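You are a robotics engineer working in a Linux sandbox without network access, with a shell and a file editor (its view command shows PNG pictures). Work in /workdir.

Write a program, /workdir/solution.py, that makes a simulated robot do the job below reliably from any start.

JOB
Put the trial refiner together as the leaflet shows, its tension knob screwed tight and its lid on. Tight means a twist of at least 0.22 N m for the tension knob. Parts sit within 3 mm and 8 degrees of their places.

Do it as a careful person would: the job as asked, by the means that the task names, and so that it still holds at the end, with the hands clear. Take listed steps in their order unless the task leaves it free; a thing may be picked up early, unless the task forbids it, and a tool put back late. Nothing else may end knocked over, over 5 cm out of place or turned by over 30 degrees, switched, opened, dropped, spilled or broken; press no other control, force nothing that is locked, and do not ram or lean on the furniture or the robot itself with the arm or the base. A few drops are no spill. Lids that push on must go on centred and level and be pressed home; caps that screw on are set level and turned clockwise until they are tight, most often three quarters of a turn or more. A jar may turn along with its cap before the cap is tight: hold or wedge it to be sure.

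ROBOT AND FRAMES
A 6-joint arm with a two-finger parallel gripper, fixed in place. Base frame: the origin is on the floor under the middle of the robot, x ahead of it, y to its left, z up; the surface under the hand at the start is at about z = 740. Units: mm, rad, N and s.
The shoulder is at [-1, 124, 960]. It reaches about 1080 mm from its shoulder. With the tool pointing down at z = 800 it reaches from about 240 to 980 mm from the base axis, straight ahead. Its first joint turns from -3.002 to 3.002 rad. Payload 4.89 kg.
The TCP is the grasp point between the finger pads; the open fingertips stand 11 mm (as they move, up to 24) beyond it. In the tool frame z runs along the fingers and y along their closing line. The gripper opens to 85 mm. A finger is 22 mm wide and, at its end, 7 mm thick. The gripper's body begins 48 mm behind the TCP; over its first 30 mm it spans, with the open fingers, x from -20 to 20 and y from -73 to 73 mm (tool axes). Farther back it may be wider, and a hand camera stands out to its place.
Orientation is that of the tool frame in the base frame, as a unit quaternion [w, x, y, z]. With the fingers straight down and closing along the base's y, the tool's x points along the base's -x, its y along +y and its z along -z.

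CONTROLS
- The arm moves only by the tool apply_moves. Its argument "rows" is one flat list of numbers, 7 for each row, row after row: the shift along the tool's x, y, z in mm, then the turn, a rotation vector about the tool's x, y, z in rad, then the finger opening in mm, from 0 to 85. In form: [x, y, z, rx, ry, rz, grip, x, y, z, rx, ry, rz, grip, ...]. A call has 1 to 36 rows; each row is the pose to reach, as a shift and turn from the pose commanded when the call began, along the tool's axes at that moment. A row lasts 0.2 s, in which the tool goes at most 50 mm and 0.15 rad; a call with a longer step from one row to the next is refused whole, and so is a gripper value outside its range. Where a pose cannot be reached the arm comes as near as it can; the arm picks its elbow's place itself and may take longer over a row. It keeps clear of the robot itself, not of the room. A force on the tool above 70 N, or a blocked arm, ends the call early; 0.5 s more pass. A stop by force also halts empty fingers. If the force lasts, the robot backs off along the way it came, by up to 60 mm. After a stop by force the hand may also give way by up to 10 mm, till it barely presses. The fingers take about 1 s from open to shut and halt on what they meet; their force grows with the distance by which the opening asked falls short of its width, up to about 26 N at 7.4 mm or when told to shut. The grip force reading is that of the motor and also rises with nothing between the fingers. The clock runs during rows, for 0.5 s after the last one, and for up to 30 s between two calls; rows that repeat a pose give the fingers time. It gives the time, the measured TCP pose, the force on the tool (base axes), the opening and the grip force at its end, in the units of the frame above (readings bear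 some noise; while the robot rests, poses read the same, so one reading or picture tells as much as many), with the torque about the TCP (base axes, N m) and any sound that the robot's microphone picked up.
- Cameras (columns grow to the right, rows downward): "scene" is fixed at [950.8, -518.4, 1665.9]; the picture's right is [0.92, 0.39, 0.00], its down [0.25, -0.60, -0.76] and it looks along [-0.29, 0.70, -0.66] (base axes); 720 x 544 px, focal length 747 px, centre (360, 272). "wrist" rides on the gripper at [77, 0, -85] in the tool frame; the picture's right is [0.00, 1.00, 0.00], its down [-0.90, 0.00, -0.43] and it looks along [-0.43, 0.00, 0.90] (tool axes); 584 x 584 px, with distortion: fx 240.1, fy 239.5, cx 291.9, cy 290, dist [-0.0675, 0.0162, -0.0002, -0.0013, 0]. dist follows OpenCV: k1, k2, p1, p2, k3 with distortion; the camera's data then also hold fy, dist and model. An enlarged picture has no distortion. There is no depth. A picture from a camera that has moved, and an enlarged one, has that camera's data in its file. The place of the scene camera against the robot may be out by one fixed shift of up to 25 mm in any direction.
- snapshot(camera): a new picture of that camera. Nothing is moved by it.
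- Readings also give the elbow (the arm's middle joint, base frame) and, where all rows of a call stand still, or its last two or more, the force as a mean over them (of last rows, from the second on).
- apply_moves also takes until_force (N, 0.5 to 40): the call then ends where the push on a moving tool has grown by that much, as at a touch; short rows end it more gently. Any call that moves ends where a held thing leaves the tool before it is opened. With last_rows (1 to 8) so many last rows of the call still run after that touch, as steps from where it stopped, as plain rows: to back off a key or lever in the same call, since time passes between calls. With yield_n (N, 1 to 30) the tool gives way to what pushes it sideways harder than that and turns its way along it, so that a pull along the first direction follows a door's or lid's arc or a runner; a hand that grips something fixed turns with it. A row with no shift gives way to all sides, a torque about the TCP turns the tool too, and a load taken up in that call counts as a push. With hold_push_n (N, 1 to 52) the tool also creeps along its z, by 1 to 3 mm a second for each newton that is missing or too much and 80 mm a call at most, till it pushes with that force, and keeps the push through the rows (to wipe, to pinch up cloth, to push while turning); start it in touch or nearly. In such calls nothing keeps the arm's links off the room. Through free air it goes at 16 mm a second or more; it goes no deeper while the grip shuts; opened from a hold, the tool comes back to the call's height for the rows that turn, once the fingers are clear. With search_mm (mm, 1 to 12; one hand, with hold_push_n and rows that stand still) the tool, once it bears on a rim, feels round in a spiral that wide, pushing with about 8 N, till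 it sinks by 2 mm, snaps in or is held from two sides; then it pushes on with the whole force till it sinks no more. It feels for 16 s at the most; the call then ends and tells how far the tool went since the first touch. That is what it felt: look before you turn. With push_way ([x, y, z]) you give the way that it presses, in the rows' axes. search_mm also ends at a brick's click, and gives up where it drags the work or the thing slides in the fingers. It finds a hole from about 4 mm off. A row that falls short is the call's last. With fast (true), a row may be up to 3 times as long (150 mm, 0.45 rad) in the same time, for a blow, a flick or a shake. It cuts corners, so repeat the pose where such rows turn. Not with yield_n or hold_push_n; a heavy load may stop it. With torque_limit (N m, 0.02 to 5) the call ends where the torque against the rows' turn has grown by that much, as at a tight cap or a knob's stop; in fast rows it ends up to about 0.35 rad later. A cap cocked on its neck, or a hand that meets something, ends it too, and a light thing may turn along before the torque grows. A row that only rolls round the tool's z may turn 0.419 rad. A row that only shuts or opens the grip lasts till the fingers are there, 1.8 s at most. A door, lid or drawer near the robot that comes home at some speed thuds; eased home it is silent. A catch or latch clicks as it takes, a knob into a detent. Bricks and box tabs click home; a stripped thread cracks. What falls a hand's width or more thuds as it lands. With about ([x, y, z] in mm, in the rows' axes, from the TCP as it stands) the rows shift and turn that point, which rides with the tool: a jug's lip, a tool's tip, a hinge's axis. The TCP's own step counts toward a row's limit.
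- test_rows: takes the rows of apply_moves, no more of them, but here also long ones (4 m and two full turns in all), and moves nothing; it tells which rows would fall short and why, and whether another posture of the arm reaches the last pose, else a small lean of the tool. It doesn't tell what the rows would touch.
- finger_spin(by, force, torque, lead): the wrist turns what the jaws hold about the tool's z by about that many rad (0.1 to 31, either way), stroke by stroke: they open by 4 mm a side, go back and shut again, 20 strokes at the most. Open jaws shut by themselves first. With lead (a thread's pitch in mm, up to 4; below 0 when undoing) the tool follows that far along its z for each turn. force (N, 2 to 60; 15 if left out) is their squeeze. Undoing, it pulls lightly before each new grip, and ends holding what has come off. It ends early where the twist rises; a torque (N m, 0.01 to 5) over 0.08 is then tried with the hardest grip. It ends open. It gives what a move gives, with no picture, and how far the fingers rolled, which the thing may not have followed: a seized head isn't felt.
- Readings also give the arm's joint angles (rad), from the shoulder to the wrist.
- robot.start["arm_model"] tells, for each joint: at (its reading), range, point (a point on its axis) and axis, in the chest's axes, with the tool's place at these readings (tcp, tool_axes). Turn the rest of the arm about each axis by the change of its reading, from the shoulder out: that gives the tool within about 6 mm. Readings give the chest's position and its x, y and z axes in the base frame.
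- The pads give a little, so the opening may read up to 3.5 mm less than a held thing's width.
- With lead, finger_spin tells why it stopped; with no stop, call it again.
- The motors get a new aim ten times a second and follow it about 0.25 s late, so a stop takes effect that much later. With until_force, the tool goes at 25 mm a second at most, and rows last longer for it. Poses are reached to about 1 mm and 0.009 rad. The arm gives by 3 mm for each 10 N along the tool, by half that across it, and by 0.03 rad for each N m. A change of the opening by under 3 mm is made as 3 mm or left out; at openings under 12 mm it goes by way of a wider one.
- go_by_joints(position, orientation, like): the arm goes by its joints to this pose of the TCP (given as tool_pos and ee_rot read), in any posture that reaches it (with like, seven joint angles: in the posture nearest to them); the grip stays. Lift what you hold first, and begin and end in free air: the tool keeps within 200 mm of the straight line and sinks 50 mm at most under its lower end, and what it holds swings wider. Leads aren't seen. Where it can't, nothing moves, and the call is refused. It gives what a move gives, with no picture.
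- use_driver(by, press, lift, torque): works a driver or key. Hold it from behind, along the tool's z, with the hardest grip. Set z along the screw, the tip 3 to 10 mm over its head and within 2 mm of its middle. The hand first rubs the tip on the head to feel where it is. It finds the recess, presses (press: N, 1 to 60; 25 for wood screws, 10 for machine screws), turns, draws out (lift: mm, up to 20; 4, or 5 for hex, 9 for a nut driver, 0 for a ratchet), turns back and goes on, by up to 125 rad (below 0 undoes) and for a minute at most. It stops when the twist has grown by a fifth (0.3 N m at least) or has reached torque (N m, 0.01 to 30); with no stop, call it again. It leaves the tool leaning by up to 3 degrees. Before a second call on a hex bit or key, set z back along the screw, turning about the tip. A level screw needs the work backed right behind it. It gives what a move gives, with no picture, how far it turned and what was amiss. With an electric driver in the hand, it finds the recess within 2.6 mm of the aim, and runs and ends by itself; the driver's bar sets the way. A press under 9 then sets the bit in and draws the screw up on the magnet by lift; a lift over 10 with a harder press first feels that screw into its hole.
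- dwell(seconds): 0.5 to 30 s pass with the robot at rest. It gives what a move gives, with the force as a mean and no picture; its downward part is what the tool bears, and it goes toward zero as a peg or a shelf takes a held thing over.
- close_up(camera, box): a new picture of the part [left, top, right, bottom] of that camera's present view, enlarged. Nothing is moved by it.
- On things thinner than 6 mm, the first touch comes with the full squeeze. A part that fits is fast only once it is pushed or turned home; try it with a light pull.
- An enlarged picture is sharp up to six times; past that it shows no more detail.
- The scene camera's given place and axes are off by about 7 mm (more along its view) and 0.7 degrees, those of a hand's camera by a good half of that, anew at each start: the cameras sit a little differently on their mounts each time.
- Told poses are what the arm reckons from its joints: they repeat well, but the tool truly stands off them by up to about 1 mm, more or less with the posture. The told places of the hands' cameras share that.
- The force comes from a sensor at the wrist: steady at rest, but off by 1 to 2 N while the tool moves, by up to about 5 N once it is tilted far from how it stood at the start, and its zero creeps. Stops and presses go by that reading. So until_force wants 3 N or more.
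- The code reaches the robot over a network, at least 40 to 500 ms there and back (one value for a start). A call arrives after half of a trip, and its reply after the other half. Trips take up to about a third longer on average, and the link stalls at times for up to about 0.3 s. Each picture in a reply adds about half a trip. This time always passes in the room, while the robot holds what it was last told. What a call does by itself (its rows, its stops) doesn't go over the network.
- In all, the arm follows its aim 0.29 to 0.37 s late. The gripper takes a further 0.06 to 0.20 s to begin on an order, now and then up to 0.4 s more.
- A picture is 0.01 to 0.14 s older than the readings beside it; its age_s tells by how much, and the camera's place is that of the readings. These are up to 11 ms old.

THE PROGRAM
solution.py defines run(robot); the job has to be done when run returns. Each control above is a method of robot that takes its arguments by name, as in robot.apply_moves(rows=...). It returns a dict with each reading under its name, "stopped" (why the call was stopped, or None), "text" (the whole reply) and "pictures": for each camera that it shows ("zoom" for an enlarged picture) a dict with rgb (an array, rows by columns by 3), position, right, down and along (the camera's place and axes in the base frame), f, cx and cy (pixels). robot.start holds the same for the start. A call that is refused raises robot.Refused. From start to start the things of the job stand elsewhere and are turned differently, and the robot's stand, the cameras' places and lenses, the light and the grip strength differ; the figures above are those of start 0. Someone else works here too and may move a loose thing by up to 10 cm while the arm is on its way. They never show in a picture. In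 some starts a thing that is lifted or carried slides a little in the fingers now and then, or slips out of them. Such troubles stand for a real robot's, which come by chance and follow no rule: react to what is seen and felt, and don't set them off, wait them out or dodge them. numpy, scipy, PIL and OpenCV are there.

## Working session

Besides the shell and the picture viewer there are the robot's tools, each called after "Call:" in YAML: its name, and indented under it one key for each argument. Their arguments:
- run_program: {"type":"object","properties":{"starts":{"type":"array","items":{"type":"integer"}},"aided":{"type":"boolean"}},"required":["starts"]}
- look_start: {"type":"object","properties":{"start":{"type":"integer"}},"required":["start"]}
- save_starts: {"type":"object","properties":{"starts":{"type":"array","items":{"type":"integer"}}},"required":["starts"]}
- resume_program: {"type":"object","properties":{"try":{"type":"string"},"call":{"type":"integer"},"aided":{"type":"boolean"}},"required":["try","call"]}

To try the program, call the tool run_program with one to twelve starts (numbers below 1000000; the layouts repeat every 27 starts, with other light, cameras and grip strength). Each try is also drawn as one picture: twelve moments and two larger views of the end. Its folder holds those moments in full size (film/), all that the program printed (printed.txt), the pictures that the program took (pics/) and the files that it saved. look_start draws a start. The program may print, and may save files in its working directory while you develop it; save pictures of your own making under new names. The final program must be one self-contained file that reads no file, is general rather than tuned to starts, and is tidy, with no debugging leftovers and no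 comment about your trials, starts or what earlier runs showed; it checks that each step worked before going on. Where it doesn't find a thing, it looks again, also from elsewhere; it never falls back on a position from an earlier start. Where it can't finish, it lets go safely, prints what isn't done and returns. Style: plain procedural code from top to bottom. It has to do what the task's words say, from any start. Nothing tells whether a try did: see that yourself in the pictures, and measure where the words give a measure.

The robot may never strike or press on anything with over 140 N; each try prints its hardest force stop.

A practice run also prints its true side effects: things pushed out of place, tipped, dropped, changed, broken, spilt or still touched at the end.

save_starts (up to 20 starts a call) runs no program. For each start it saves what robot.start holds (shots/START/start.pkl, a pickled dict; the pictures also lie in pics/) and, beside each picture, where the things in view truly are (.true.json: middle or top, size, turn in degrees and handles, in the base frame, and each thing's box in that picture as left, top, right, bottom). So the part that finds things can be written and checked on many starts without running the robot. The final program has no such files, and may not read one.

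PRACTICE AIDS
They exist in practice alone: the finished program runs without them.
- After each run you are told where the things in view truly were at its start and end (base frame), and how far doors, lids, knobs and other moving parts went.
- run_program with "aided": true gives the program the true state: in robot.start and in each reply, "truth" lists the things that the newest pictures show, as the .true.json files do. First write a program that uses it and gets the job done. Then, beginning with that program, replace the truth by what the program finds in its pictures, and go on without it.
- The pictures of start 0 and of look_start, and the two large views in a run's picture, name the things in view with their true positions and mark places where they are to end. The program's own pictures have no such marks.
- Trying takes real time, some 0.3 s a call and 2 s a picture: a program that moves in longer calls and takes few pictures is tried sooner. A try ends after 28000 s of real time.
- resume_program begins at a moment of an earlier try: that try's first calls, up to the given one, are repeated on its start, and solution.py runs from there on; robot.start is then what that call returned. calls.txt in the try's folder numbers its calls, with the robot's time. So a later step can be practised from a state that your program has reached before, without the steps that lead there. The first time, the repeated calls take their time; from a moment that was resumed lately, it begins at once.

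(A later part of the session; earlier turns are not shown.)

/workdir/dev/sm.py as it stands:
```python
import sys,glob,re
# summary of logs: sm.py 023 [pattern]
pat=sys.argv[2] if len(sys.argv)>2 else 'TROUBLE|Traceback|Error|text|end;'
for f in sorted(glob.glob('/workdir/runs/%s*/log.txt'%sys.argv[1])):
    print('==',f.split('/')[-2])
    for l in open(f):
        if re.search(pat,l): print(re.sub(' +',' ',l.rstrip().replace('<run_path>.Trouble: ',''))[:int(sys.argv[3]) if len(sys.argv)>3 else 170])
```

Call:
run_program:
  starts: [112,116,121,122,125,127,128,131,108,110,117,123]
  aided: true

```text
start 112: the program ran to its end; ended at 1286 s after 439 calls; force stops 1, the hardest at 70 N; side effects: none; picture: runs/028_start112/film.png
truly, at the start (base frame, mm): trial refiner base middle [759.0, -75.0, 829.0], turned -97.0 degrees; refiner drum middle [675.0, 186.0, 778.0], turned -86.0 degrees; spindle seal middle [657.0, 381.0, 743.0], turned -27.0 degrees; stone carrier middle [679.0, -293.0, 749.0], turned -92.0 degrees; granite roller middle [937.0, -20.0, 770.0], turned 15.0 degrees; drum wiper middle [807.0, -312.0, 754.0], turned 99.0 degrees; granite roller middle [761.0, -448.0, 770.0], turned -23.0 degrees; drum wiper middle [960.0, -295.0, 746.0], turned -13.0 degrees; pressure block middle [648.0, -510.0, 747.0], turned 6.0 degrees; tension spring middle [579.0, 378.0, 753.0], turned 65.0 degrees; spring collar middle [573.0, -434.0, 744.0], turned 173.0 degrees; drum lid middle [895.0, 184.0, 754.0], turned -87.0 degrees; tension knob middle [821.0, 391.0, 755.0], turned -1.0 degrees
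truly, at the end (base frame, mm): trial refiner base middle [759.0, -75.0, 829.0], turned -97.0 degrees; refiner drum middle [759.0, -74.0, 848.0], turned -108.0 degrees; spindle seal middle [759.0, -75.0, 835.0], turned -90.0 degrees; stone carrier middle [759.0, -74.0, 847.0], turned -97.0 degrees; granite roller middle [766.0, -29.0, 850.0], turned 82.0 degrees; drum wiper middle [701.0, -67.0, 848.0], turned -98.0 degrees; granite roller middle [754.0, -119.0, 850.0], turned -98.0 degrees; drum wiper middle [818.0, -82.0, 848.0], turned 83.0 degrees; pressure block middle [759.0, -75.0, 862.0], turned -99.0 degrees; tension spring middle [758.0, -75.0, 882.0], turned 9.0 degrees; spring collar middle [758.0, -74.0, 899.0], turned -172.0 degrees; drum lid middle [759.0, -74.0, 894.0], turned -109.0 degrees; tension knob middle [759.0, -75.0, 918.0], turned -74.0 degrees; draining board middle [860.0, -340.0, 752.0], turned -90.0 degrees; leaflet middle [1120.0, -139.0, 873.0], turned -89.0 degrees
The seal: it is not in the fingers, which read 23.0 mm.
The carrier: it is not where it was measured.
The block: it has slipped out of the fingers.
The refiner is put together; its knob bore a twist of 0.36 N m.

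start 116: the program ran to its end; ended at 1142 s after 380 calls; force stops 0; side effects: none; picture: runs/028_start116/film.png
truly, at the start (base frame, mm): trial refiner base middle [483.0, -384.0, 829.0], turned -45.0 degrees; refiner drum middle [554.0, -119.0, 778.0], turned -130.0 degrees; spindle seal middle [619.0, 55.0, 743.0], turned 144.0 degrees; stone carrier middle [226.0, -419.0, 749.0], turned -135.0 degrees; granite roller middle [107.0, -486.0, 770.0], turned 49.0 degrees; drum wiper middle [401.0, -686.0, 746.0], turned -156.0 degrees; granite roller middle [207.0, -745.0, 770.0], turned 39.0 degrees; drum wiper middle [234.0, -613.0, 752.0], turned -9.0 degrees; pressure block middle [148.0, -595.0, 747.0], turned -22.0 degrees; tension spring middle [707.0, -83.0, 753.0], turned -118.0 degrees; spring collar middle [76.0, -606.0, 744.0], turned 82.0 degrees; drum lid middle [689.0, -293.0, 754.0], turned 135.0 degrees; tension knob middle [894.0, -221.0, 755.0], turned 160.0 degrees; draining board middle [332.0, -601.0, 752.0], turned -135.0 degrees
truly, at the end (base frame, mm): trial refiner base middle [483.0, -384.0, 829.0], turned -45.0 degrees; refiner drum middle [483.0, -384.0, 848.0], turned -159.0 degrees; spindle seal middle [484.0, -385.0, 835.0], turned 97.0 degrees; stone carrier middle [483.0, -384.0, 847.0], turned -45.0 degrees; granite roller middle [451.0, -351.0, 850.0], turned -46.0 degrees; drum wiper middle [441.0, -425.0, 848.0], turned -45.0 degrees; granite roller middle [515.0, -416.0, 850.0], turned 134.0 degrees; drum wiper middle [525.0, -343.0, 848.0], turned -44.0 degrees; pressure block middle [483.0, -384.0, 863.0], turned -45.0 degrees; tension spring middle [483.0, -383.0, 883.0], turned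 -168.0 degrees; spring collar middle [483.0, -385.0, 899.0], turned 125.0 degrees; drum lid middle [483.0, -385.0, 897.0], turned 105.0 degrees; tension knob middle [483.0, -384.0, 918.0], turned 64.0 degrees; leaflet middle [705.0, -628.0, 873.0], turned -142.0 degrees; draining board middle [332.0, -601.0, 752.0], turned -135.0 degrees
The roller: it is not where it was measured.
The refiner is put together; its knob bore a twist of 0.44 N m.

start 121: the program ran to its end; ended at 982 s after 365 calls; force stops 0; side effects: none; picture: runs/028_start121/film.png
truly, at the start (base frame, mm): trial refiner base middle [606.0, 524.0, 829.0], turned -48.0 degrees; refiner drum middle [340.0, 570.0, 778.0], turned -49.0 degrees; spindle seal middle [469.0, 421.0, 743.0], turned -102.0 degrees; stone carrier middle [709.0, 158.0, 749.0], turned -74.0 degrees; granite roller middle [789.0, 403.0, 778.0], turned -151.0 degrees; drum wiper middle [518.0, 353.0, 746.0], turned -97.0 degrees; granite roller middle [932.0, 380.0, 770.0], turned 97.0 degrees; drum wiper middle [685.0, 377.0, 754.0], turned -68.0 degrees; pressure block middle [992.0, 283.0, 747.0], turned 135.0 degrees; tension spring middle [348.0, 753.0, 753.0], turned -62.0 degrees; spring collar middle [827.0, 52.0, 744.0], turned 139.0 degrees; drum lid middle [484.0, 718.0, 754.0], turned -45.0 degrees; tension knob middle [153.0, 771.0, 755.0], turned 67.0 degrees
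truly, at the end (base frame, mm): trial refiner base middle [606.0, 524.0, 829.0], turned -48.0 degrees; refiner drum middle [606.0, 524.0, 848.0], turned -68.0 degrees; spindle seal middle [606.0, 524.0, 835.0], turned -104.0 degrees; stone carrier middle [606.0, 523.0, 847.0], turned -49.0 degrees; granite roller middle [576.0, 556.0, 850.0], turned 131.0 degrees; drum wiper middle [650.0, 561.0, 848.0], turned 132.0 degrees; granite roller middle [636.0, 490.0, 850.0], turned -49.0 degrees; drum wiper middle [562.0, 484.0, 848.0], turned -48.0 degrees; pressure block middle [606.0, 524.0, 863.0], turned 131.0 degrees; tension spring middle [606.0, 524.0, 883.0], turned -85.0 degrees; spring collar middle [606.0, 523.0, 899.0], turned 164.0 degrees; drum lid middle [606.0, 523.0, 894.0], turned -59.0 degrees; tension knob middle [606.0, 524.0, 918.0], turned 4.0 degrees; leaflet middle [825.0, 710.0, 873.0], turned -43.0 degrees; draining board middle [802.0, 328.0, 752.0], turned -44.0 degrees
The refiner is put together; its knob bore a twist of 0.42 N m.

start 122: the program ran to its end; ended at 1062 s after 387 calls; force stops 0; side effects: none; picture: runs/028_start122/film.png
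truly, at the start (base frame, mm): trial refiner base middle [448.0, 484.0, 829.0], turned 38.0 degrees; refiner drum middle [199.0, 598.0, 778.0], turned -39.0 degrees; spindle seal middle [32.0, 753.0, 743.0], turned 144.0 degrees; stone carrier middle [545.0, 258.0, 749.0], turned -51.0 degrees; granite roller middle [596.0, 119.0, 770.0], turned -143.0 degrees; drum wiper middle [900.0, 245.0, 746.0], turned -132.0 degrees; granite roller middle [751.0, 234.0, 766.0], turned -135.0 degrees; drum wiper middle [722.0, 56.0, 746.0], turned 72.0 degrees; pressure block middle [698.0, 185.0, 747.0], turned -59.0 degrees; tension spring middle [248.0, 823.0, 753.0], turned -173.0 degrees; spring collar middle [757.0, 111.0, 744.0], turned 137.0 degrees; drum lid middle [376.0, 745.0, 754.0], turned -40.0 degrees; tension knob middle [273.0, 893.0, 755.0], turned -177.0 degrees
truly, at the end (base frame, mm): trial refiner base middle [448.0, 484.0, 829.0], turned 38.0 degrees; refiner drum middle [448.0, 484.0, 848.0], turned -60.0 degrees; spindle seal middle [448.0, 484.0, 835.0], turned 132.0 degrees; stone carrier middle [448.0, 483.0, 847.0], turned 37.0 degrees; granite roller middle [413.0, 455.0, 850.0], turned -143.0 degrees; drum wiper middle [483.0, 437.0, 848.0], turned -142.0 degrees; granite roller middle [483.0, 510.0, 850.0], turned 37.0 degrees; drum wiper middle [413.0, 529.0, 848.0], turned 37.0 degrees; pressure block middle [448.0, 483.0, 863.0], turned 37.0 degrees; tension spring middle [449.0, 483.0, 883.0], turned 149.0 degrees; spring collar middle [449.0, 483.0, 899.0], turned 173.0 degrees; drum lid middle [449.0, 483.0, 894.0], turned -63.0 degrees; tension knob middle [448.0, 484.0, 918.0], turned 149.0 degrees; leaflet middle [735.0, 711.0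, 873.0], turned -47.0 degrees; draining board middle [743.0, 380.0, 752.0], turned -40.0 degrees
The seal: it has slipped out of the fingers.
The block: it has slipped out of the fingers.
The refiner is put together; its knob bore a twist of 0.41 N m.

start 125: the program ran to its end; ended at 423 s after 171 calls; force stops 0; side effects: trial rest was pushed out of place; picture: runs/028_start125/film.png
truly, at the start (base frame, mm): trial refiner base middle [518.0, -601.0, 829.0], turned -139.0 degrees; refiner drum middle [562.0, -331.0, 778.0], turned -134.0 degrees; spindle seal middle [840.0, -322.0, 743.0], turned -79.0 degrees; stone carrier middle [271.0, -633.0, 749.0], turned 44.0 degrees; granite roller middle [198.0, -782.0, 770.0], turned -74.0 degrees; drum wiper middle [440.0, -824.0, 746.0], turned -50.0 degrees; granite roller middle [381.0, -491.0, 770.0], turned -176.0 degrees; drum wiper middle [347.0, -891.0, 752.0], turned 135.0 degrees; pressure block middle [155.0, -900.0, 747.0], turned -152.0 degrees; tension spring middle [625.0, -170.0, 753.0], turned -14.0 degrees; spring collar middle [81.0, -657.0, 744.0], turned -142.0 degrees; drum lid middle [746.0, -467.0, 754.0], turned -129.0 degrees; tension knob middle [654.0, -237.0, 755.0], turned -43.0 degrees
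truly, at the end (base frame, mm): trial refiner base middle [442.0, -645.0, 829.0], turned -117.0 degrees; refiner drum middle [590.0, -525.0, 811.0], turned -162.0 degrees; spindle seal middle [840.0, -322.0, 743.0], turned -79.0 degrees; stone carrier middle [247.0, -641.0, 749.0], turned 36.0 degrees; granite roller middle [198.0, -782.0, 770.0], turned -74.0 degrees; drum wiper middle [445.0, -833.0, 746.0], turned -46.0 degrees; granite roller middle [379.0, -478.0, 770.0], turned 150.0 degrees; drum wiper middle [335.0, -922.0, 749.0], turned 136.0 degrees; pressure block middle [118.0, -927.0, 747.0], turned -138.0 degrees; tension spring middle [625.0, -170.0, 753.0], turned -14.0 degrees; spring collar middle [81.0, -657.0, 744.0], turned -142.0 degrees; drum lid middle [749.0, -465.0, 754.0], turned -129.0 degrees; tension knob middle [654.0, -237.0, 755.0], turned -43.0 degrees; leaflet middle [665.0, -864.0, 873.0], turned -141.0 degrees; draining board middle [298.0, -852.0, 752.0], turned -139.0 degrees
The drum: it has slipped out of the fingers.
The drum: it has slipped out of the fingers.
Not done: drum, seal, carrier, roller, roller, wiper, wiper, block, spring, collar, knob, lid; the drum could not be found or fitted.

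start 127: the program ran to its end; ended at 1180 s after 417 calls; force stops 0; side effects: none; picture: runs/028_start127/film.png
truly, at the start (base frame, mm): trial refiner base middle [488.0, 539.0, 829.0], turned -53.0 degrees; refiner drum middle [206.0, 621.0, 778.0], turned -48.0 degrees; spindle seal middle [263.0, 896.0, 743.0], turned 54.0 degrees; stone carrier middle [572.0, 334.0, 749.0], turned -47.0 degrees; granite roller middle [665.0, 597.0, 770.0], turned -30.0 degrees; drum wiper middle [843.0, 289.0, 749.0], turned 161.0 degrees; granite roller middle [634.0, 151.0, 770.0], turned -177.0 degrees; drum wiper middle [871.0, 406.0, 746.0], turned -9.0 degrees; pressure block middle [711.0, 292.0, 747.0], turned 173.0 degrees; tension spring middle [336.0, 490.0, 753.0], turned 9.0 degrees; spring collar middle [763.0, 245.0, 744.0], turned -33.0 degrees; drum lid middle [389.0, 822.0, 754.0], turned -52.0 degrees; tension knob middle [171.0, 887.0, 755.0], turned 48.0 degrees
truly, at the end (base frame, mm): trial refiner base middle [488.0, 539.0, 829.0], turned -53.0 degrees; refiner drum middle [488.0, 539.0, 848.0], turned -71.0 degrees; spindle seal middle [488.0, 539.0, 835.0], turned 18.0 degrees; stone carrier middle [488.0, 539.0, 847.0], turned 127.0 degrees; granite roller middle [460.0, 575.0, 850.0], turned -52.0 degrees; drum wiper middle [534.0, 574.0, 848.0], turned -53.0 degrees; granite roller middle [515.0, 502.0, 850.0], turned 127.0 degrees; drum wiper middle [442.0, 504.0, 848.0], turned -52.0 degrees; pressure block middle [488.0, 539.0, 863.0], turned -53.0 degrees; tension spring middle [488.0, 539.0, 883.0], turned 4.0 degrees; spring collar middle [489.0, 540.0, 899.0], turned -9.0 degrees; drum lid middle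 [488.0, 539.0, 894.0], turned -77.0 degrees; tension knob middle [488.0, 539.0, 918.0], turned 6.0 degrees; draining board middle [742.0, 403.0, 752.0], turned -45.0 degrees; leaflet middle [705.0, 831.0, 873.0], turned -46.0 degrees
The roller: it is not where it was measured.
The refiner is put together; its knob bore a twist of 0.35 N m.

start 128: the program ran to its end; ended at 1218 s after 423 calls; force stops 0; side effects: none; picture: runs/028_start128/film.png
truly, at the start (base frame, mm): trial refiner base middle [531.0, -456.0, 829.0], turned 134.0 degrees; refiner drum middle [666.0, -281.0, 778.0], turned -129.0 degrees; spindle seal middle [943.0, -374.0, 743.0], turned -157.0 degrees; stone carrier middle [308.0, -596.0, 749.0], turned -57.0 degrees; granite roller middle [208.0, -810.0, 770.0], turned 122.0 degrees; drum wiper middle [142.0, -692.0, 746.0], turned 159.0 degrees; granite roller middle [488.0, -884.0, 770.0], turned -166.0 degrees; drum wiper middle [323.0, -779.0, 753.0], turned 55.0 degrees; pressure block middle [238.0, -713.0, 747.0], turned 135.0 degrees; tension spring middle [903.0, -187.0, 753.0], turned 22.0 degrees; spring collar middle [277.0, -877.0, 744.0], turned 96.0 degrees; drum lid middle [825.0, -491.0, 754.0], turned -136.0 degrees; tension knob middle [757.0, -142.0, 755.0], turned -10.0 degrees
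truly, at the end (base frame, mm): trial refiner base middle [531.0, -456.0, 829.0], turned 134.0 degrees; refiner drum middle [532.0, -456.0, 848.0], turned -144.0 degrees; spindle seal middle [531.0, -457.0, 835.0], turned 176.0 degrees; stone carrier middle [532.0, -456.0, 847.0], turned -45.0 degrees; granite roller middle [563.0, -488.0, 850.0], turned 133.0 degrees; drum wiper middle [574.0, -414.0, 848.0], turned 135.0 degrees; granite roller middle [500.0, -425.0, 850.0], turned 134.0 degrees; drum wiper middle [491.0, -497.0, 848.0], turned -46.0 degrees; pressure block middle [532.0, -457.0, 863.0], turned 134.0 degrees; tension spring middle [531.0, -456.0, 883.0], turned -25.0 degrees; spring collar middle [531.0, -456.0, 899.0], turned 124.0 degrees; drum lid middle [532.0, -457.0, 894.0], turned -151.0 degrees; tension knob middle [531.0, -456.0, 918.0], turned -116.0 degrees; draining board middle [432.0, -719.0, 752.0], turned -132.0 degrees
The roller: it is not where it was measured.
The refiner is put together; its knob bore a twist of 0.45 N m.

start 131: the program ran to its end; ended at 1063 s after 386 calls; force stops 0; side effects: none; picture: runs/028_start131/film.png
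truly, at the start (base frame, mm): trial refiner base middle [426.0, -515.0, 829.0], turned -54.0 degrees; refiner drum middle [594.0, -315.0, 778.0], turned -43.0 degrees; spindle seal middle [691.0, -145.0, 743.0], turned -44.0 degrees; stone carrier middle [215.0, -627.0, 749.0], turned -131.0 degrees; granite roller middle [519.0, -664.0, 770.0], turned -171.0 degrees; drum wiper middle [66.0, -674.0, 746.0], turned -23.0 degrees; granite roller middle [227.0, -829.0, 778.0], turned 141.0 degrees; drum wiper middle [341.0, -706.0, 750.0], turned -46.0 degrees; pressure block middle [97.0, -823.0, 747.0], turned -163.0 degrees; tension spring middle [867.0, -351.0, 753.0], turned 11.0 degrees; spring collar middle [131.0, -707.0, 744.0], turned -58.0 degrees; drum lid middle [751.0, -556.0, 754.0], turned -123.0 degrees; tension knob middle [788.0, -225.0, 755.0], turned 175.0 degrees
truly, at the end (base frame, mm): trial refiner base middle [426.0, -515.0, 829.0], turned -54.0 degrees; refiner drum middle [426.0, -515.0, 848.0], turned -66.0 degrees; spindle seal middle [426.0, -515.0, 835.0], turned -112.0 degrees; stone carrier middle [426.0, -514.0, 847.0], turned -54.0 degrees; granite roller middle [400.0, -479.0, 850.0], turned 125.0 degrees; drum wiper middle [473.0, -480.0, 848.0], turned -54.0 degrees; granite roller middle [453.0, -550.0, 850.0], turned 126.0 degrees; drum wiper middle [378.0, -549.0, 848.0], turned 125.0 degrees; pressure block middle [426.0, -515.0, 862.0], turned -55.0 degrees; tension spring middle [426.0, -515.0, 882.0], turned -30.0 degrees; spring collar middle [425.0, -515.0, 899.0], turned -40.0 degrees; drum lid middle [426.0, -515.0, 897.0], turned -146.0 degrees; tension knob middle [426.0, -515.0, 918.0], turned 26.0 degrees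; draining board middle [321.0, -807.0, 752.0], turned -136.0 degrees; leaflet middle [576.0, -878.0, 873.0], turned -132.0 degrees
The seal: it is not in the fingers, which read 25.2 mm.
The refiner is put together; its knob bore a twist of 0.38 N m.

start 108: the program ran to its end; ended at 1120 s after 387 calls; force stops 0; side effects: none; picture: runs/028_start108/film.png
truly, at the start (base frame, mm): trial refiner base middle [613.0, 510.0, 829.0], turned 135.0 degrees; refiner drum middle [324.0, 656.0, 778.0], turned 136.0 degrees; spindle seal middle [148.0, 793.0, 743.0], turned 49.0 degrees; stone carrier middle [663.0, 260.0, 749.0], turned -44.0 degrees; granite roller middle [491.0, 375.0, 770.0], turned 168.0 degrees; drum wiper middle [769.0, 93.0, 746.0], turned 138.0 degrees; granite roller middle [837.0, 145.0, 770.0], turned 139.0 degrees; drum wiper middle [977.0, 409.0, 746.0], turned 9.0 degrees; pressure block middle [789.0, 555.0, 747.0], turned 10.0 degrees; tension spring middle [169.0, 696.0, 753.0], turned -102.0 degrees; spring collar middle [735.0, 164.0, 744.0], turned 160.0 degrees; drum lid middle [531.0, 752.0, 754.0], turned -48.0 degrees; tension knob middle [448.0, 907.0, 755.0], turned -121.0 degrees
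truly, at the end (base frame, mm): trial refiner base middle [613.0, 510.0, 829.0], turned 135.0 degrees; refiner drum middle [613.0, 509.0, 848.0], turned 121.0 degrees; spindle seal middle [613.0, 509.0, 835.0], turned -10.0 degrees; stone carrier middle [613.0, 510.0, 847.0], turned -46.0 degrees; granite roller middle [583.0, 542.0, 850.0], turned 134.0 degrees; drum wiper middle [769.0, 93.0, 746.0], turned 138.0 degrees; granite roller middle [645.0, 478.0, 850.0], turned 134.0 degrees; drum wiper middle [544.0, 496.0, 846.0], turned -45.0 degrees; pressure block middle [789.0, 555.0, 747.0], turned 10.0 degrees; tension spring middle [169.0, 696.0, 753.0], turned -102.0 degrees; spring collar middle [735.0, 164.0, 744.0], turned 160.0 degrees; drum lid middle [531.0, 752.0, 754.0], turned -48.0 degrees; tension knob middle [448.0, 907.0, 755.0], turned -121.0 degrees; draining board middle [848.0, 368.0, 752.0], turned -45.0 degrees
The seal: it is not in the fingers, which read 24.8 mm.
The seal: it is not in the fingers, which read 26.5 mm.
The seal: it is not in the fingers, which read 24.8 mm.
The seal: it is not in the fingers, which read 24.5 mm.
The seal: it is not in the fingers, which read 25.2 mm.
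The seal: it is not in the fingers, which read 25.5 mm.
The seal: it is not in the fingers, which read 25.5 mm.
The seal: it has slipped out of the fingers.
The seal: it is not in the fingers, which read 23.5 mm.
The wiper: there is no way to take it.
The wiper: there is no way to take it.
The wiper: there is no way to take it.
The wiper: there is no way to take it.
The wiper: there is no way to take it.
The wiper: there is no way to take it.
The wiper: there is no way to take it.
The wiper: there is no way to take it.
Not done: wiper, wiper, block, spring, collar, knob, lid; the wiper could not be found or fitted.

start 110: the program ran to its end; ended at 1084 s after 394 calls; force stops 0; side effects: none; picture: runs/028_start110/film.png
truly, at the start (base frame, mm): trial refiner base middle [552.0, -422.0, 829.0], turned -127.0 degrees; refiner drum middle [646.0, -179.0, 778.0], turned -134.0 degrees; spindle seal middle [744.0, -89.0, 743.0], turned 75.0 degrees; stone carrier middle [313.0, -518.0, 749.0], turned -129.0 degrees; granite roller middle [562.0, -654.0, 770.0], turned -69.0 degrees; drum wiper middle [158.0, -629.0, 746.0], turned -61.0 degrees; granite roller middle [460.0, -767.0, 770.0], turned -63.0 degrees; drum wiper middle [514.0, -845.0, 746.0], turned -94.0 degrees; pressure block middle [242.0, -841.0, 747.0], turned 17.0 degrees; tension spring middle [829.0, -69.0, 753.0], turned 79.0 degrees; spring collar middle [67.0, -629.0, 744.0], turned -64.0 degrees; drum lid middle [816.0, -346.0, 754.0], turned -135.0 degrees; tension knob middle [882.0, -222.0, 755.0], turned -104.0 degrees
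truly, at the end (base frame, mm): trial refiner base middle [552.0, -422.0, 829.0], turned -127.0 degrees; refiner drum middle [551.0, -422.0, 848.0], turned -156.0 degrees; spindle seal middle [552.0, -423.0, 835.0], turned 39.0 degrees; stone carrier middle [551.0, -423.0, 847.0], turned -127.0 degrees; granite roller middle [578.0, -387.0, 850.0], turned -128.0 degrees; drum wiper middle [600.0, -458.0, 848.0], turned -127.0 degrees; granite roller middle [525.0, -458.0, 850.0], turned -128.0 degrees; drum wiper middle [504.0, -387.0, 848.0], turned 52.0 degrees; pressure block middle [552.0, -422.0, 863.0], turned 53.0 degrees; tension spring middle [552.0, -422.0, 883.0], turned 40.0 degrees; spring collar middle [552.0, -422.0, 899.0], turned -13.0 degrees; drum lid middle [552.0, -423.0, 894.0], turned -157.0 degrees; tension knob middle [552.0, -422.0, 918.0], turned -135.0 degrees; draining board middle [403.0, -672.0, 752.0], turned -135.0 degrees; leaflet middle [767.0, -712.0, 873.0], turned -135.0 degrees
The refiner is put together; its knob bore a twist of 0.34 N m.

start 117: the program ran to its end; ended at 1340 s after 440 calls; force stops 0; side effects: none; picture: runs/028_start117/film.png
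truly, at the start (base frame, mm): trial refiner base middle [516.0, 526.0, 829.0], turned -39.0 degrees; refiner drum middle [305.0, 628.0, 778.0], turned -134.0 degrees; spindle seal middle [277.0, 463.0, 743.0], turned 145.0 degrees; stone carrier middle [573.0, 241.0, 749.0], turned -109.0 degrees; granite roller middle [677.0, 609.0, 770.0], turned -158.0 degrees; drum wiper middle [838.0, 444.0, 746.0], turned -137.0 degrees; granite roller middle [767.0, 31.0, 770.0], turned 149.0 degrees; drum wiper middle [750.0, 535.0, 746.0], turned 153.0 degrees; pressure block middle [792.0, 143.0, 747.0], turned 2.0 degrees; tension spring middle [476.0, 698.0, 753.0], turned -11.0 degrees; spring collar middle [658.0, 367.0, 744.0], turned -40.0 degrees; drum lid middle [495.0, 881.0, 754.0], turned 57.0 degrees; tension knob middle [306.0, 909.0, 755.0], turned 12.0 degrees
truly, at the end (base frame, mm): trial refiner base middle [516.0, 526.0, 829.0], turned -39.0 degrees; refiner drum middle [516.0, 526.0, 848.0], turned -141.0 degrees; spindle seal middle [516.0, 526.0, 835.0], turned 149.0 degrees; stone carrier middle [517.0, 526.0, 847.0], turned 141.0 degrees; granite roller middle [482.0, 553.0, 850.0], turned -39.0 degrees; drum wiper middle [554.0, 573.0, 848.0], turned 142.0 degrees; granite roller middle [552.0, 498.0, 850.0], turned 141.0 degrees; drum wiper middle [479.0, 480.0, 848.0], turned 141.0 degrees; pressure block middle [516.0, 525.0, 863.0], turned -39.0 degrees; tension spring middle [516.0, 526.0, 883.0], turned 41.0 degrees; spring collar middle [516.0, 526.0, 899.0], turned -19.0 degrees; drum lid middle [516.0, 525.0, 894.0], turned 40.0 degrees; tension knob middle [516.0, 526.0, 918.0], turned -39.0 degrees; leaflet middle [831.0, 702.0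, 873.0], turned -47.0 degrees; draining board middle [778.0, 368.0, 752.0], turned -45.0 degrees
The roller: it has slipped out of the fingers.
The wiper: it has slipped out of the fingers.
The block: it has slipped out of the fingers.
The refiner is put together; its knob bore a twist of 0.35 N m.

start 123: the program ran to its end; ended at 1162 s after 388 calls; force stops 0; side effects: none; picture: runs/028_start123/film.png
truly, at the start (base frame, mm): trial refiner base middle [643.0, 468.0, 829.0], turned 133.0 degrees; refiner drum middle [371.0, 561.0, 778.0], turned -143.0 degrees; spindle seal middle [396.0, 838.0, 743.0], turned 51.0 degrees; stone carrier middle [701.0, 231.0, 749.0], turned -47.0 degrees; granite roller middle [919.0, 453.0, 770.0], turned 171.0 degrees; drum wiper middle [972.0, 135.0, 746.0], turned 123.0 degrees; granite roller middle [786.0, 110.0, 770.0], turned 54.0 degrees; drum wiper middle [999.0, 367.0, 746.0], turned -167.0 degrees; pressure block middle [892.0, 156.0, 747.0], turned -168.0 degrees; tension spring middle [259.0, 640.0, 753.0], turned -37.0 degrees; spring collar middle [875.0, 22.0, 744.0], turned 37.0 degrees; drum lid middle [565.0, 708.0, 754.0], turned -45.0 degrees; tension knob middle [298.0, 768.0, 755.0], turned 23.0 degrees
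truly, at the end (base frame, mm): trial refiner base middle [643.0, 468.0, 829.0], turned 133.0 degrees; refiner drum middle [643.0, 469.0, 848.0], turned -160.0 degrees; spindle seal middle [644.0, 468.0, 835.0], turned 53.0 degrees; stone carrier middle [643.0, 468.0, 847.0], turned -47.0 degrees; granite roller middle [613.0, 501.0, 850.0], turned 131.0 degrees; drum wiper middle [687.0, 508.0, 848.0], turned 133.0 degrees; granite roller middle [673.0, 435.0, 850.0], turned -49.0 degrees; drum wiper middle [600.0, 428.0, 848.0], turned 133.0 degrees; pressure block middle [643.0, 468.0, 863.0], turned 132.0 degrees; tension spring middle [643.0, 467.0, 883.0], turned -70.0 degrees; spring collar middle [644.0, 469.0, 899.0], turned 80.0 degrees; drum lid middle [643.0, 468.0, 894.0], turned -63.0 degrees; tension knob middle [643.0, 468.0, 918.0], turned -51.0 degrees; leaflet middle [881.0, 693.0, 873.0], turned -47.0 degrees; draining board middle [884.0, 332.0, 752.0], turned -45.0 degrees
The seal: it is not in the fingers, which read 25.2 mm.
The refiner is put together; its knob bore a twist of 0.36 N m.
```

```bash
cd /workdir
sed 's/  */ /g; s/<run_path>.Trouble: //' runs/028_start125/log.txt | cut -c1-190; echo; python3 dev/sm.py 028 'left the tool|force on|blocked' 170 | grep -v "^==" | head -30
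```

```text
 18 29 base err [ 0.3 0.7 -18.9] dyaw -1 tilt 0/0 mount [-6.2 2.4 -4.2] [0.4 0.2 0.3]
 37 64 survey leaflet(662,-865) board(332,-813) lid(746,-466) drum(563,-331) carrier(270,-633) wiper(439,-823) wiper(347,-891) seal(840,-321) collar(82,-656) roller(382,-490) roller(197,-782
 41 90 drum measured 0.58 err [-0.1 -0. -0.1] dyaw -0 tilt 0/0 moved 1
 41 90 plan seats=1 cost 0.0 lean 0
 48 105 picked 3.9 3.9
 50 107 stop apply_moves stopped in row 4: the held thing left the tool [607.6, -252.6, 933.9] [1.1, -0.3, 0.4] 0.0
 50 109 TROUBLE it has slipped out of the fingers
 57 122 drum measured 0.62 err [-0.8 0.5 0.2] dyaw 0 tilt 0/0 moved 4
 57 122 plan seats=1 cost 0.0 lean 0
 63 136 picked 3.9 3.9
 67 144 in hand [-0. -0.2 0.1] [-0.1 0.3 0. ] err [ -0. -30.3 44.9] dyaw -0 tilt 1/20
 69 146 stop apply_moves stopped in row 5: guard [587.8, -542.6, 982.2] [3.6, 7.0, -3.6] 10.9
 70 156 pushed 121.4 {'search_mm': 3} [1.3, 0.6, -4.4]
 71 156 stop apply_moves stopped in row 8: it sank and bears again, or is held from two sides [597.4, -535.0, 897.7] [1.2, 0.7, -3.7] 4.7
 71 165 pushed 87.7 {'search_mm': 3} [1.2, 0.7, -3.7]
 72 165 stop apply_moves stopped in row 8: it sank and bears again, or is held from two sides [599.3, -533.0, 892.2] [1.6, 0.7, -3.4] 4.3
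 72 168 pushed 82.2 {'search_mm': 3} [1.6, 0.7, -3.4]
 73 168 stop apply_moves stopped in row 13: the held thing left the tool [598.6, -533.8, 991.8] [0.8, 0.7, 0.7] 0.0
 73 172 TROUBLE it has slipped out of the fingers
 80 186 seen drum NONE | seat err [-71.7 -75.3 37.1] dyaw -0 tilt 0/24
 80 186 NOT SEATED drum
 96 213 survey leaflet(662,-865) board(332,-813) lid(746,-464) drum(605,-546) carrier(246,-642) wiper(449,-834) wiper(335,-922) seal(840,-321) collar(82,-656) roller(378,-477) roller(198,-78
 110 264 drum measured None
 127 295 survey leaflet(662,-865) board(332,-813) lid(747,-466) drum(603,-526) carrier(246,-640) wiper(445,-836) wiper(335,-922) seal(839,-321) collar(81,-655) roller(378,-476) roller(197,-7
 141 348 drum measured None
 157 376 survey leaflet(662,-865) board(332,-813) lid(749,-467) drum(438,-671) carrier(245,-640) wiper(445,-833) wiper(332,-924) seal(839,-321) collar(82,-655) roller(379,-477) roller(198,-7
 169 419 drum measured None
 169 419 TROUBLE the drum could not be found or fitted
 171 423 end; real 849 s, cpu 86 s

 83 204 stop apply_moves stopped in row 3: the held thing left the tool [143.2, 795.1, 770.1] [-0.3, 0.4, 0.8] 26.5
 96 232 stop apply_moves stopped in row 2: the held thing left the tool [139.6, 799.7, 770.2] [-0.5, 0.5, 0.5] 24.8
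 109 260 stop apply_moves stopped in row 3: the held thing left the tool [143.3, 801.2, 770.5] [0.1, 0.6, 0.5] 24.5
 122 290 stop apply_moves stopped in row 3: the held thing left the tool [141.8, 806.4, 770.4] [0.3, 0.9, -0.4] 25.2
 134 316 stop apply_moves stopped in row 3: the held thing left the tool [138.8, 803.1, 770.2] [0.3, -0.1, 0.0] 25.5
 160 381 stop apply_moves stopped in row 5: the held thing left the tool [140.8, 810.8, 787.2] [0.6, 1.0, -0.2] 23.1
 71 175 stop apply_moves stopped in row 4: the force on the tool passed its limit at 70 N (the readings are from after the stop) [656.3, 381.5, 770.4] [0.1, 0.0, 2.7] 23.
 278 716 stop apply_moves stopped in row 6: the held thing left the tool [681.2, -379.5, 897.3] [-0.6, 0.3, 1.0] 0.0
 154 420 stop apply_moves stopped in row 14: the held thing left the tool [627.8, 333.9, 928.0] [1.2, 0.8, -1.1] 14.0
 212 582 stop apply_moves stopped in row 7: the held thing left the tool [298.5, 611.8, 972.4] [-0.6, 5.0, -0.8] 0.0
 277 751 stop apply_moves stopped in row 6: the held thing left the tool [792.5, 142.9, 793.3] [0.4, 1.0, 0.0] 0.0
 77 173 stop apply_moves stopped in row 13: the held thing left the tool [447.8, 482.8, 923.6] [-0.3, 0.4, 0.5] 25.2
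 224 526 stop apply_moves stopped in row 6: the held thing left the tool [619.2, 279.1, 877.7] [0.1, 0.5, -0.3] 0.0
 71 174 stop apply_moves stopped in row 3: the held thing left the tool [396.0, 837.4, 769.3] [-0.2, -0.4, 0.9] 25.2
 50 107 stop apply_moves stopped in row 4: the held thing left the tool [607.6, -252.6, 933.9] [1.1, -0.3, 0.4] 0.0
 73 168 stop apply_moves stopped in row 13: the held thing left the tool [598.6, -533.8, 991.8] [0.8, 0.7, 0.7] 0.0
```

View /workdir/runs/028_start125/film.png

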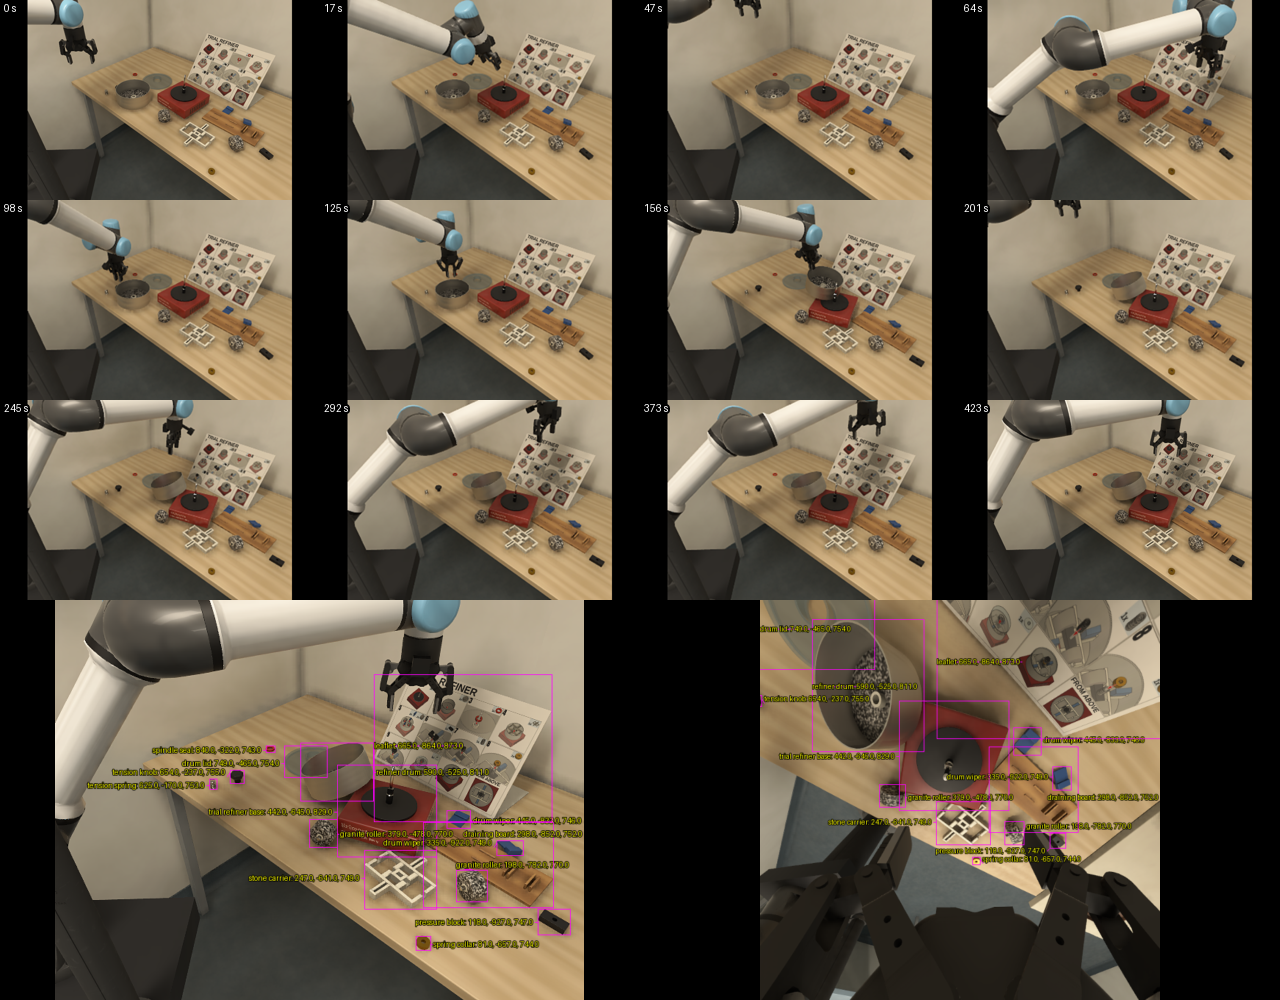

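```bash
cd /workdir && f(){ sed 's/  */ /g; s/<run_path>.Trouble: //; s/apply_moves stopped in //' runs/028_start$1/log.txt | cut -c1-165; }; f 108 | sed -n '9,20p'; echo ...; f 108 | grep -n "" | sed -n '/^4[0-9]:/p' | cut -d: -f2- | head -8; echo ...; f 108 | grep -A12 -m1 "wiper measured"; echo; for s in 112 122; do f $s | grep -A9 -m1 "seal measured"; echo; done;  for s in 116 131 121; do f $s | grep -A8 "lid measured" | grep -v plan; done; python3 dev/sm.py 028 'picked (2[6-9]|30)\.' | grep -v == | awk '{printf "%s ", $4}'
```

```text
 62 153 seen drum 0.69 [0.8 0.2 0.1] [-0.1 0. -0. ] | seat err [0.7 1. 0.4] dyaw -0 tilt 0/0
 66 165 seal measured 0.82 err [1. 1.5 2. ] dyaw -0 tilt 0/0 moved 0
 66 165 plan seats=1 cost 0.0 lean 0
 71 179 TROUBLE it is not in the fingers, which read 24.8 mm
 78 193 seal measured 0.91 err [0.5 1.2 2.1] dyaw 0 tilt 0/0 moved 5
 78 193 plan seats=1 cost 0.1 lean 0
 83 204 stop row 3: the held thing left the tool [143.2, 795.1, 770.1] [-0.3, 0.4, 0.8] 26.5
 83 206 TROUBLE it is not in the fingers, which read 26.5 mm
 90 220 seal measured 0.91 err [0.8 1.1 1.8] dyaw -0 tilt 0/0 moved 5
 90 220 plan seats=1 cost 0.1 lean 0
 96 232 stop row 2: the held thing left the tool [139.6, 799.7, 770.2] [-0.5, 0.5, 0.5] 24.8
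 96 234 TROUBLE it is not in the fingers, which read 24.8 mm
...
 160 382 TROUBLE it has slipped out of the fingers
 168 397 seal measured 0.91 err [0.9 1.5 2.2] dyaw -0 tilt 0/0 moved 7
 168 397 plan seats=1 cost 1.0 lean 12
 173 411 TROUBLE it is not in the fingers, which read 23.5 mm
 180 426 seal measured 0.92 err [0.8 1.4 2.2] dyaw -0 tilt 0/0 moved 2
 180 426 plan seats=1 cost 1.0 lean 12
 186 441 picked 29.9 29.9
 190 451 in hand [0. 0. 0.] [-0. 0. 0.] err [1.4 0.6 2.3] dyaw -0 tilt 0/1
...
 281 693 wiper measured 0.72 err [0.4 0.5 1.2] dyaw -0 tilt 86/81 moved 3
 281 693 plan seats=0 cost 10.3 lean 40
 287 716 picked 36.7 36.7
 293 730 in hand [0. 0. 0.] [0. 0. 0.] err [0.5 0.9 1.3] dyaw 4 tilt 81/76
 295 732 stop row 7: guard [658.1, 248.9, 772.0] [0.6, 0.5, -1.4] 36.7
 295 734 lowered to 2.6
 303 754 wiper measured 0.62 err [1.1 0.1 0.4] dyaw 1 tilt 89/81 moved 0
 303 754 plan seats=1 cost 6.5 lean 44
 309 774 picked 36.7 36.7
 315 787 in hand [2.1 0. 3. ] [-0.1 15.7 0.1] err [-1.7 2.6 0.9] dyaw -1 tilt 16/7
 316 787 follow -0.8 err [1.2 0.1 0.4] dyaw 1 tilt 0/0
 318 792 stop row 8: guard [582.1, 458.3, 917.2] [0.4, -0.1, 2.4] 36.7
 318 794 lowered to 30.3

 66 164 seal measured 0.95 err [-1.3 0.1 1.6] dyaw -0 tilt 0/0 moved 1
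 66 164 plan seats=1 cost 0.0 lean 0
 71 175 stop row 4: the force on the tool passed its limit at 70 N (the readings are from after the stop) [656.3, 381.5, 770.4] [0.1, 0.0, 2.7] 23.0
 71 177 TROUBLE it is not in the fingers, which read 23.0 mm
 79 192 seal measured 0.90 err [-1.4 0.2 1.7] dyaw -0 tilt 0/0 moved 14
 79 192 plan seats=1 cost 0.0 lean 0
 85 207 picked 27.7 27.7
 89 216 in hand [0. 0. 0.] [0. 0. 0.] err [-0.2 -0.2 2. ] dyaw -0 tilt 0/0
 91 219 stop row 33: guard [759.1, -74.3, 873.9] [-0.1, -0.9, -0.1] 27.7
 91 227 lowered to 15.6

 66 150 seal measured 0.92 err [ 0.3 -0.2 0.6] dyaw -0 tilt 0/0 moved 0
 66 150 plan seats=1 cost 0.0 lean 0
 71 162 picked 27.6 27.6
 75 171 in hand [0. 0. 0.] [0. 0. 0.] err [-0.1 -1. 1.2] dyaw -0 tilt 0/0
 77 173 stop row 13: the held thing left the tool [447.8, 482.8, 923.6] [-0.3, 0.4, 0.5] 25.2
 77 176 TROUBLE it has slipped out of the fingers
 84 190 seen seal 0.98 [-0.7 0.2 2.4] [-0.7 -2.5 0.1] | seat err [ 0.4 -0. -2.1] dyaw -0 tilt 0/5
 88 198 carrier measured 0.79 err [-0.1 -0.7 -0.6] dyaw -0 tilt 0/0 moved 2
 88 198 plan seats=1 cost 0.8 lean 0
 93 210 picked 24.0 24.0

 360 1092 lid measured 0.54 err [-0.1 -0.5 0.1] dyaw 0 tilt 0/0 moved 0
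 365 1106 picked 52.0 52.0
 370 1115 in hand [0. 0. 0.] [0. 0. 0.] err [ 0.5 -0.2 -0.2] dyaw 0 tilt 0/0
 372 1118 stop row 24: guard [482.6, -385.0, 919.1] [0.3, 0.0, -0.5] 52.0
 372 1124 lowered to 4.8
 373 1126 pushed 107.9 {} [-1.4, 2.4, 13.1]
 380 1141 seen lid 0.64 [-0.1 -1. 4. ] [1.2 1.6 0. ] | seat err [ 0.6 0.4 -3.1] dyaw 0 tilt 0/2
 380 1141 end; real 2342 s, cpu 99 s
 367 1019 lid measured 0.63 err [0.2 0.7 0.4] dyaw 0 tilt 0/0 moved 1
 372 1031 picked 52.8 52.8
 376 1039 in hand [0. 0. 0.] [0. 0. 0.] err [0.7 2. 0.5] dyaw 0 tilt 0/1
 378 1041 stop row 24: guard [425.7, -515.0, 919.6] [0.8, -0.3, -0.2] 52.8
 378 1046 lowered to 4.4
 379 1049 pushed 107.2 {} [0.0, 3.1, 14.1]
 386 1063 seen lid 0.77 [-0.2 -0.5 3.1] [ 1.5 -1.3 0. ] | seat err [ 0.4 0.5 -2.7] dyaw -0 tilt 0/2
 386 1063 end; real 2197 s, cpu 105 s
 346 940 lid measured 0.49 err [-0.4 -0.9 -0.4] dyaw -0 tilt 0/0 moved 2
 351 951 picked 54.1 54.1
 355 958 in hand [0. 0. 0.] [0. 0. 0.] err [-0.5 -0.9 -0.8] dyaw -0 tilt 1/0
 357 960 stop row 24: guard [606.2, 523.5, 913.3] [0.7, -0.3, -2.0] 54.1
 357 966 lowered to -0.5
 358 968 pushed 102.2 {} [-1.0, -1.7, 12.6]
 365 982 seen lid 0.78 [-0.2 -0.2 0.4] [ 0.1 -0.1 0. ] | seat err [-0.8 -0.2 -0.5] dyaw 0 tilt 0/0
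 365 982 end; real 2091 s, cpu 101 s
29.6 29.9 30.0 27.7 27.5 29.5 29.9 26.0 27.6 27.6 27.8 29.6 30.1 
```

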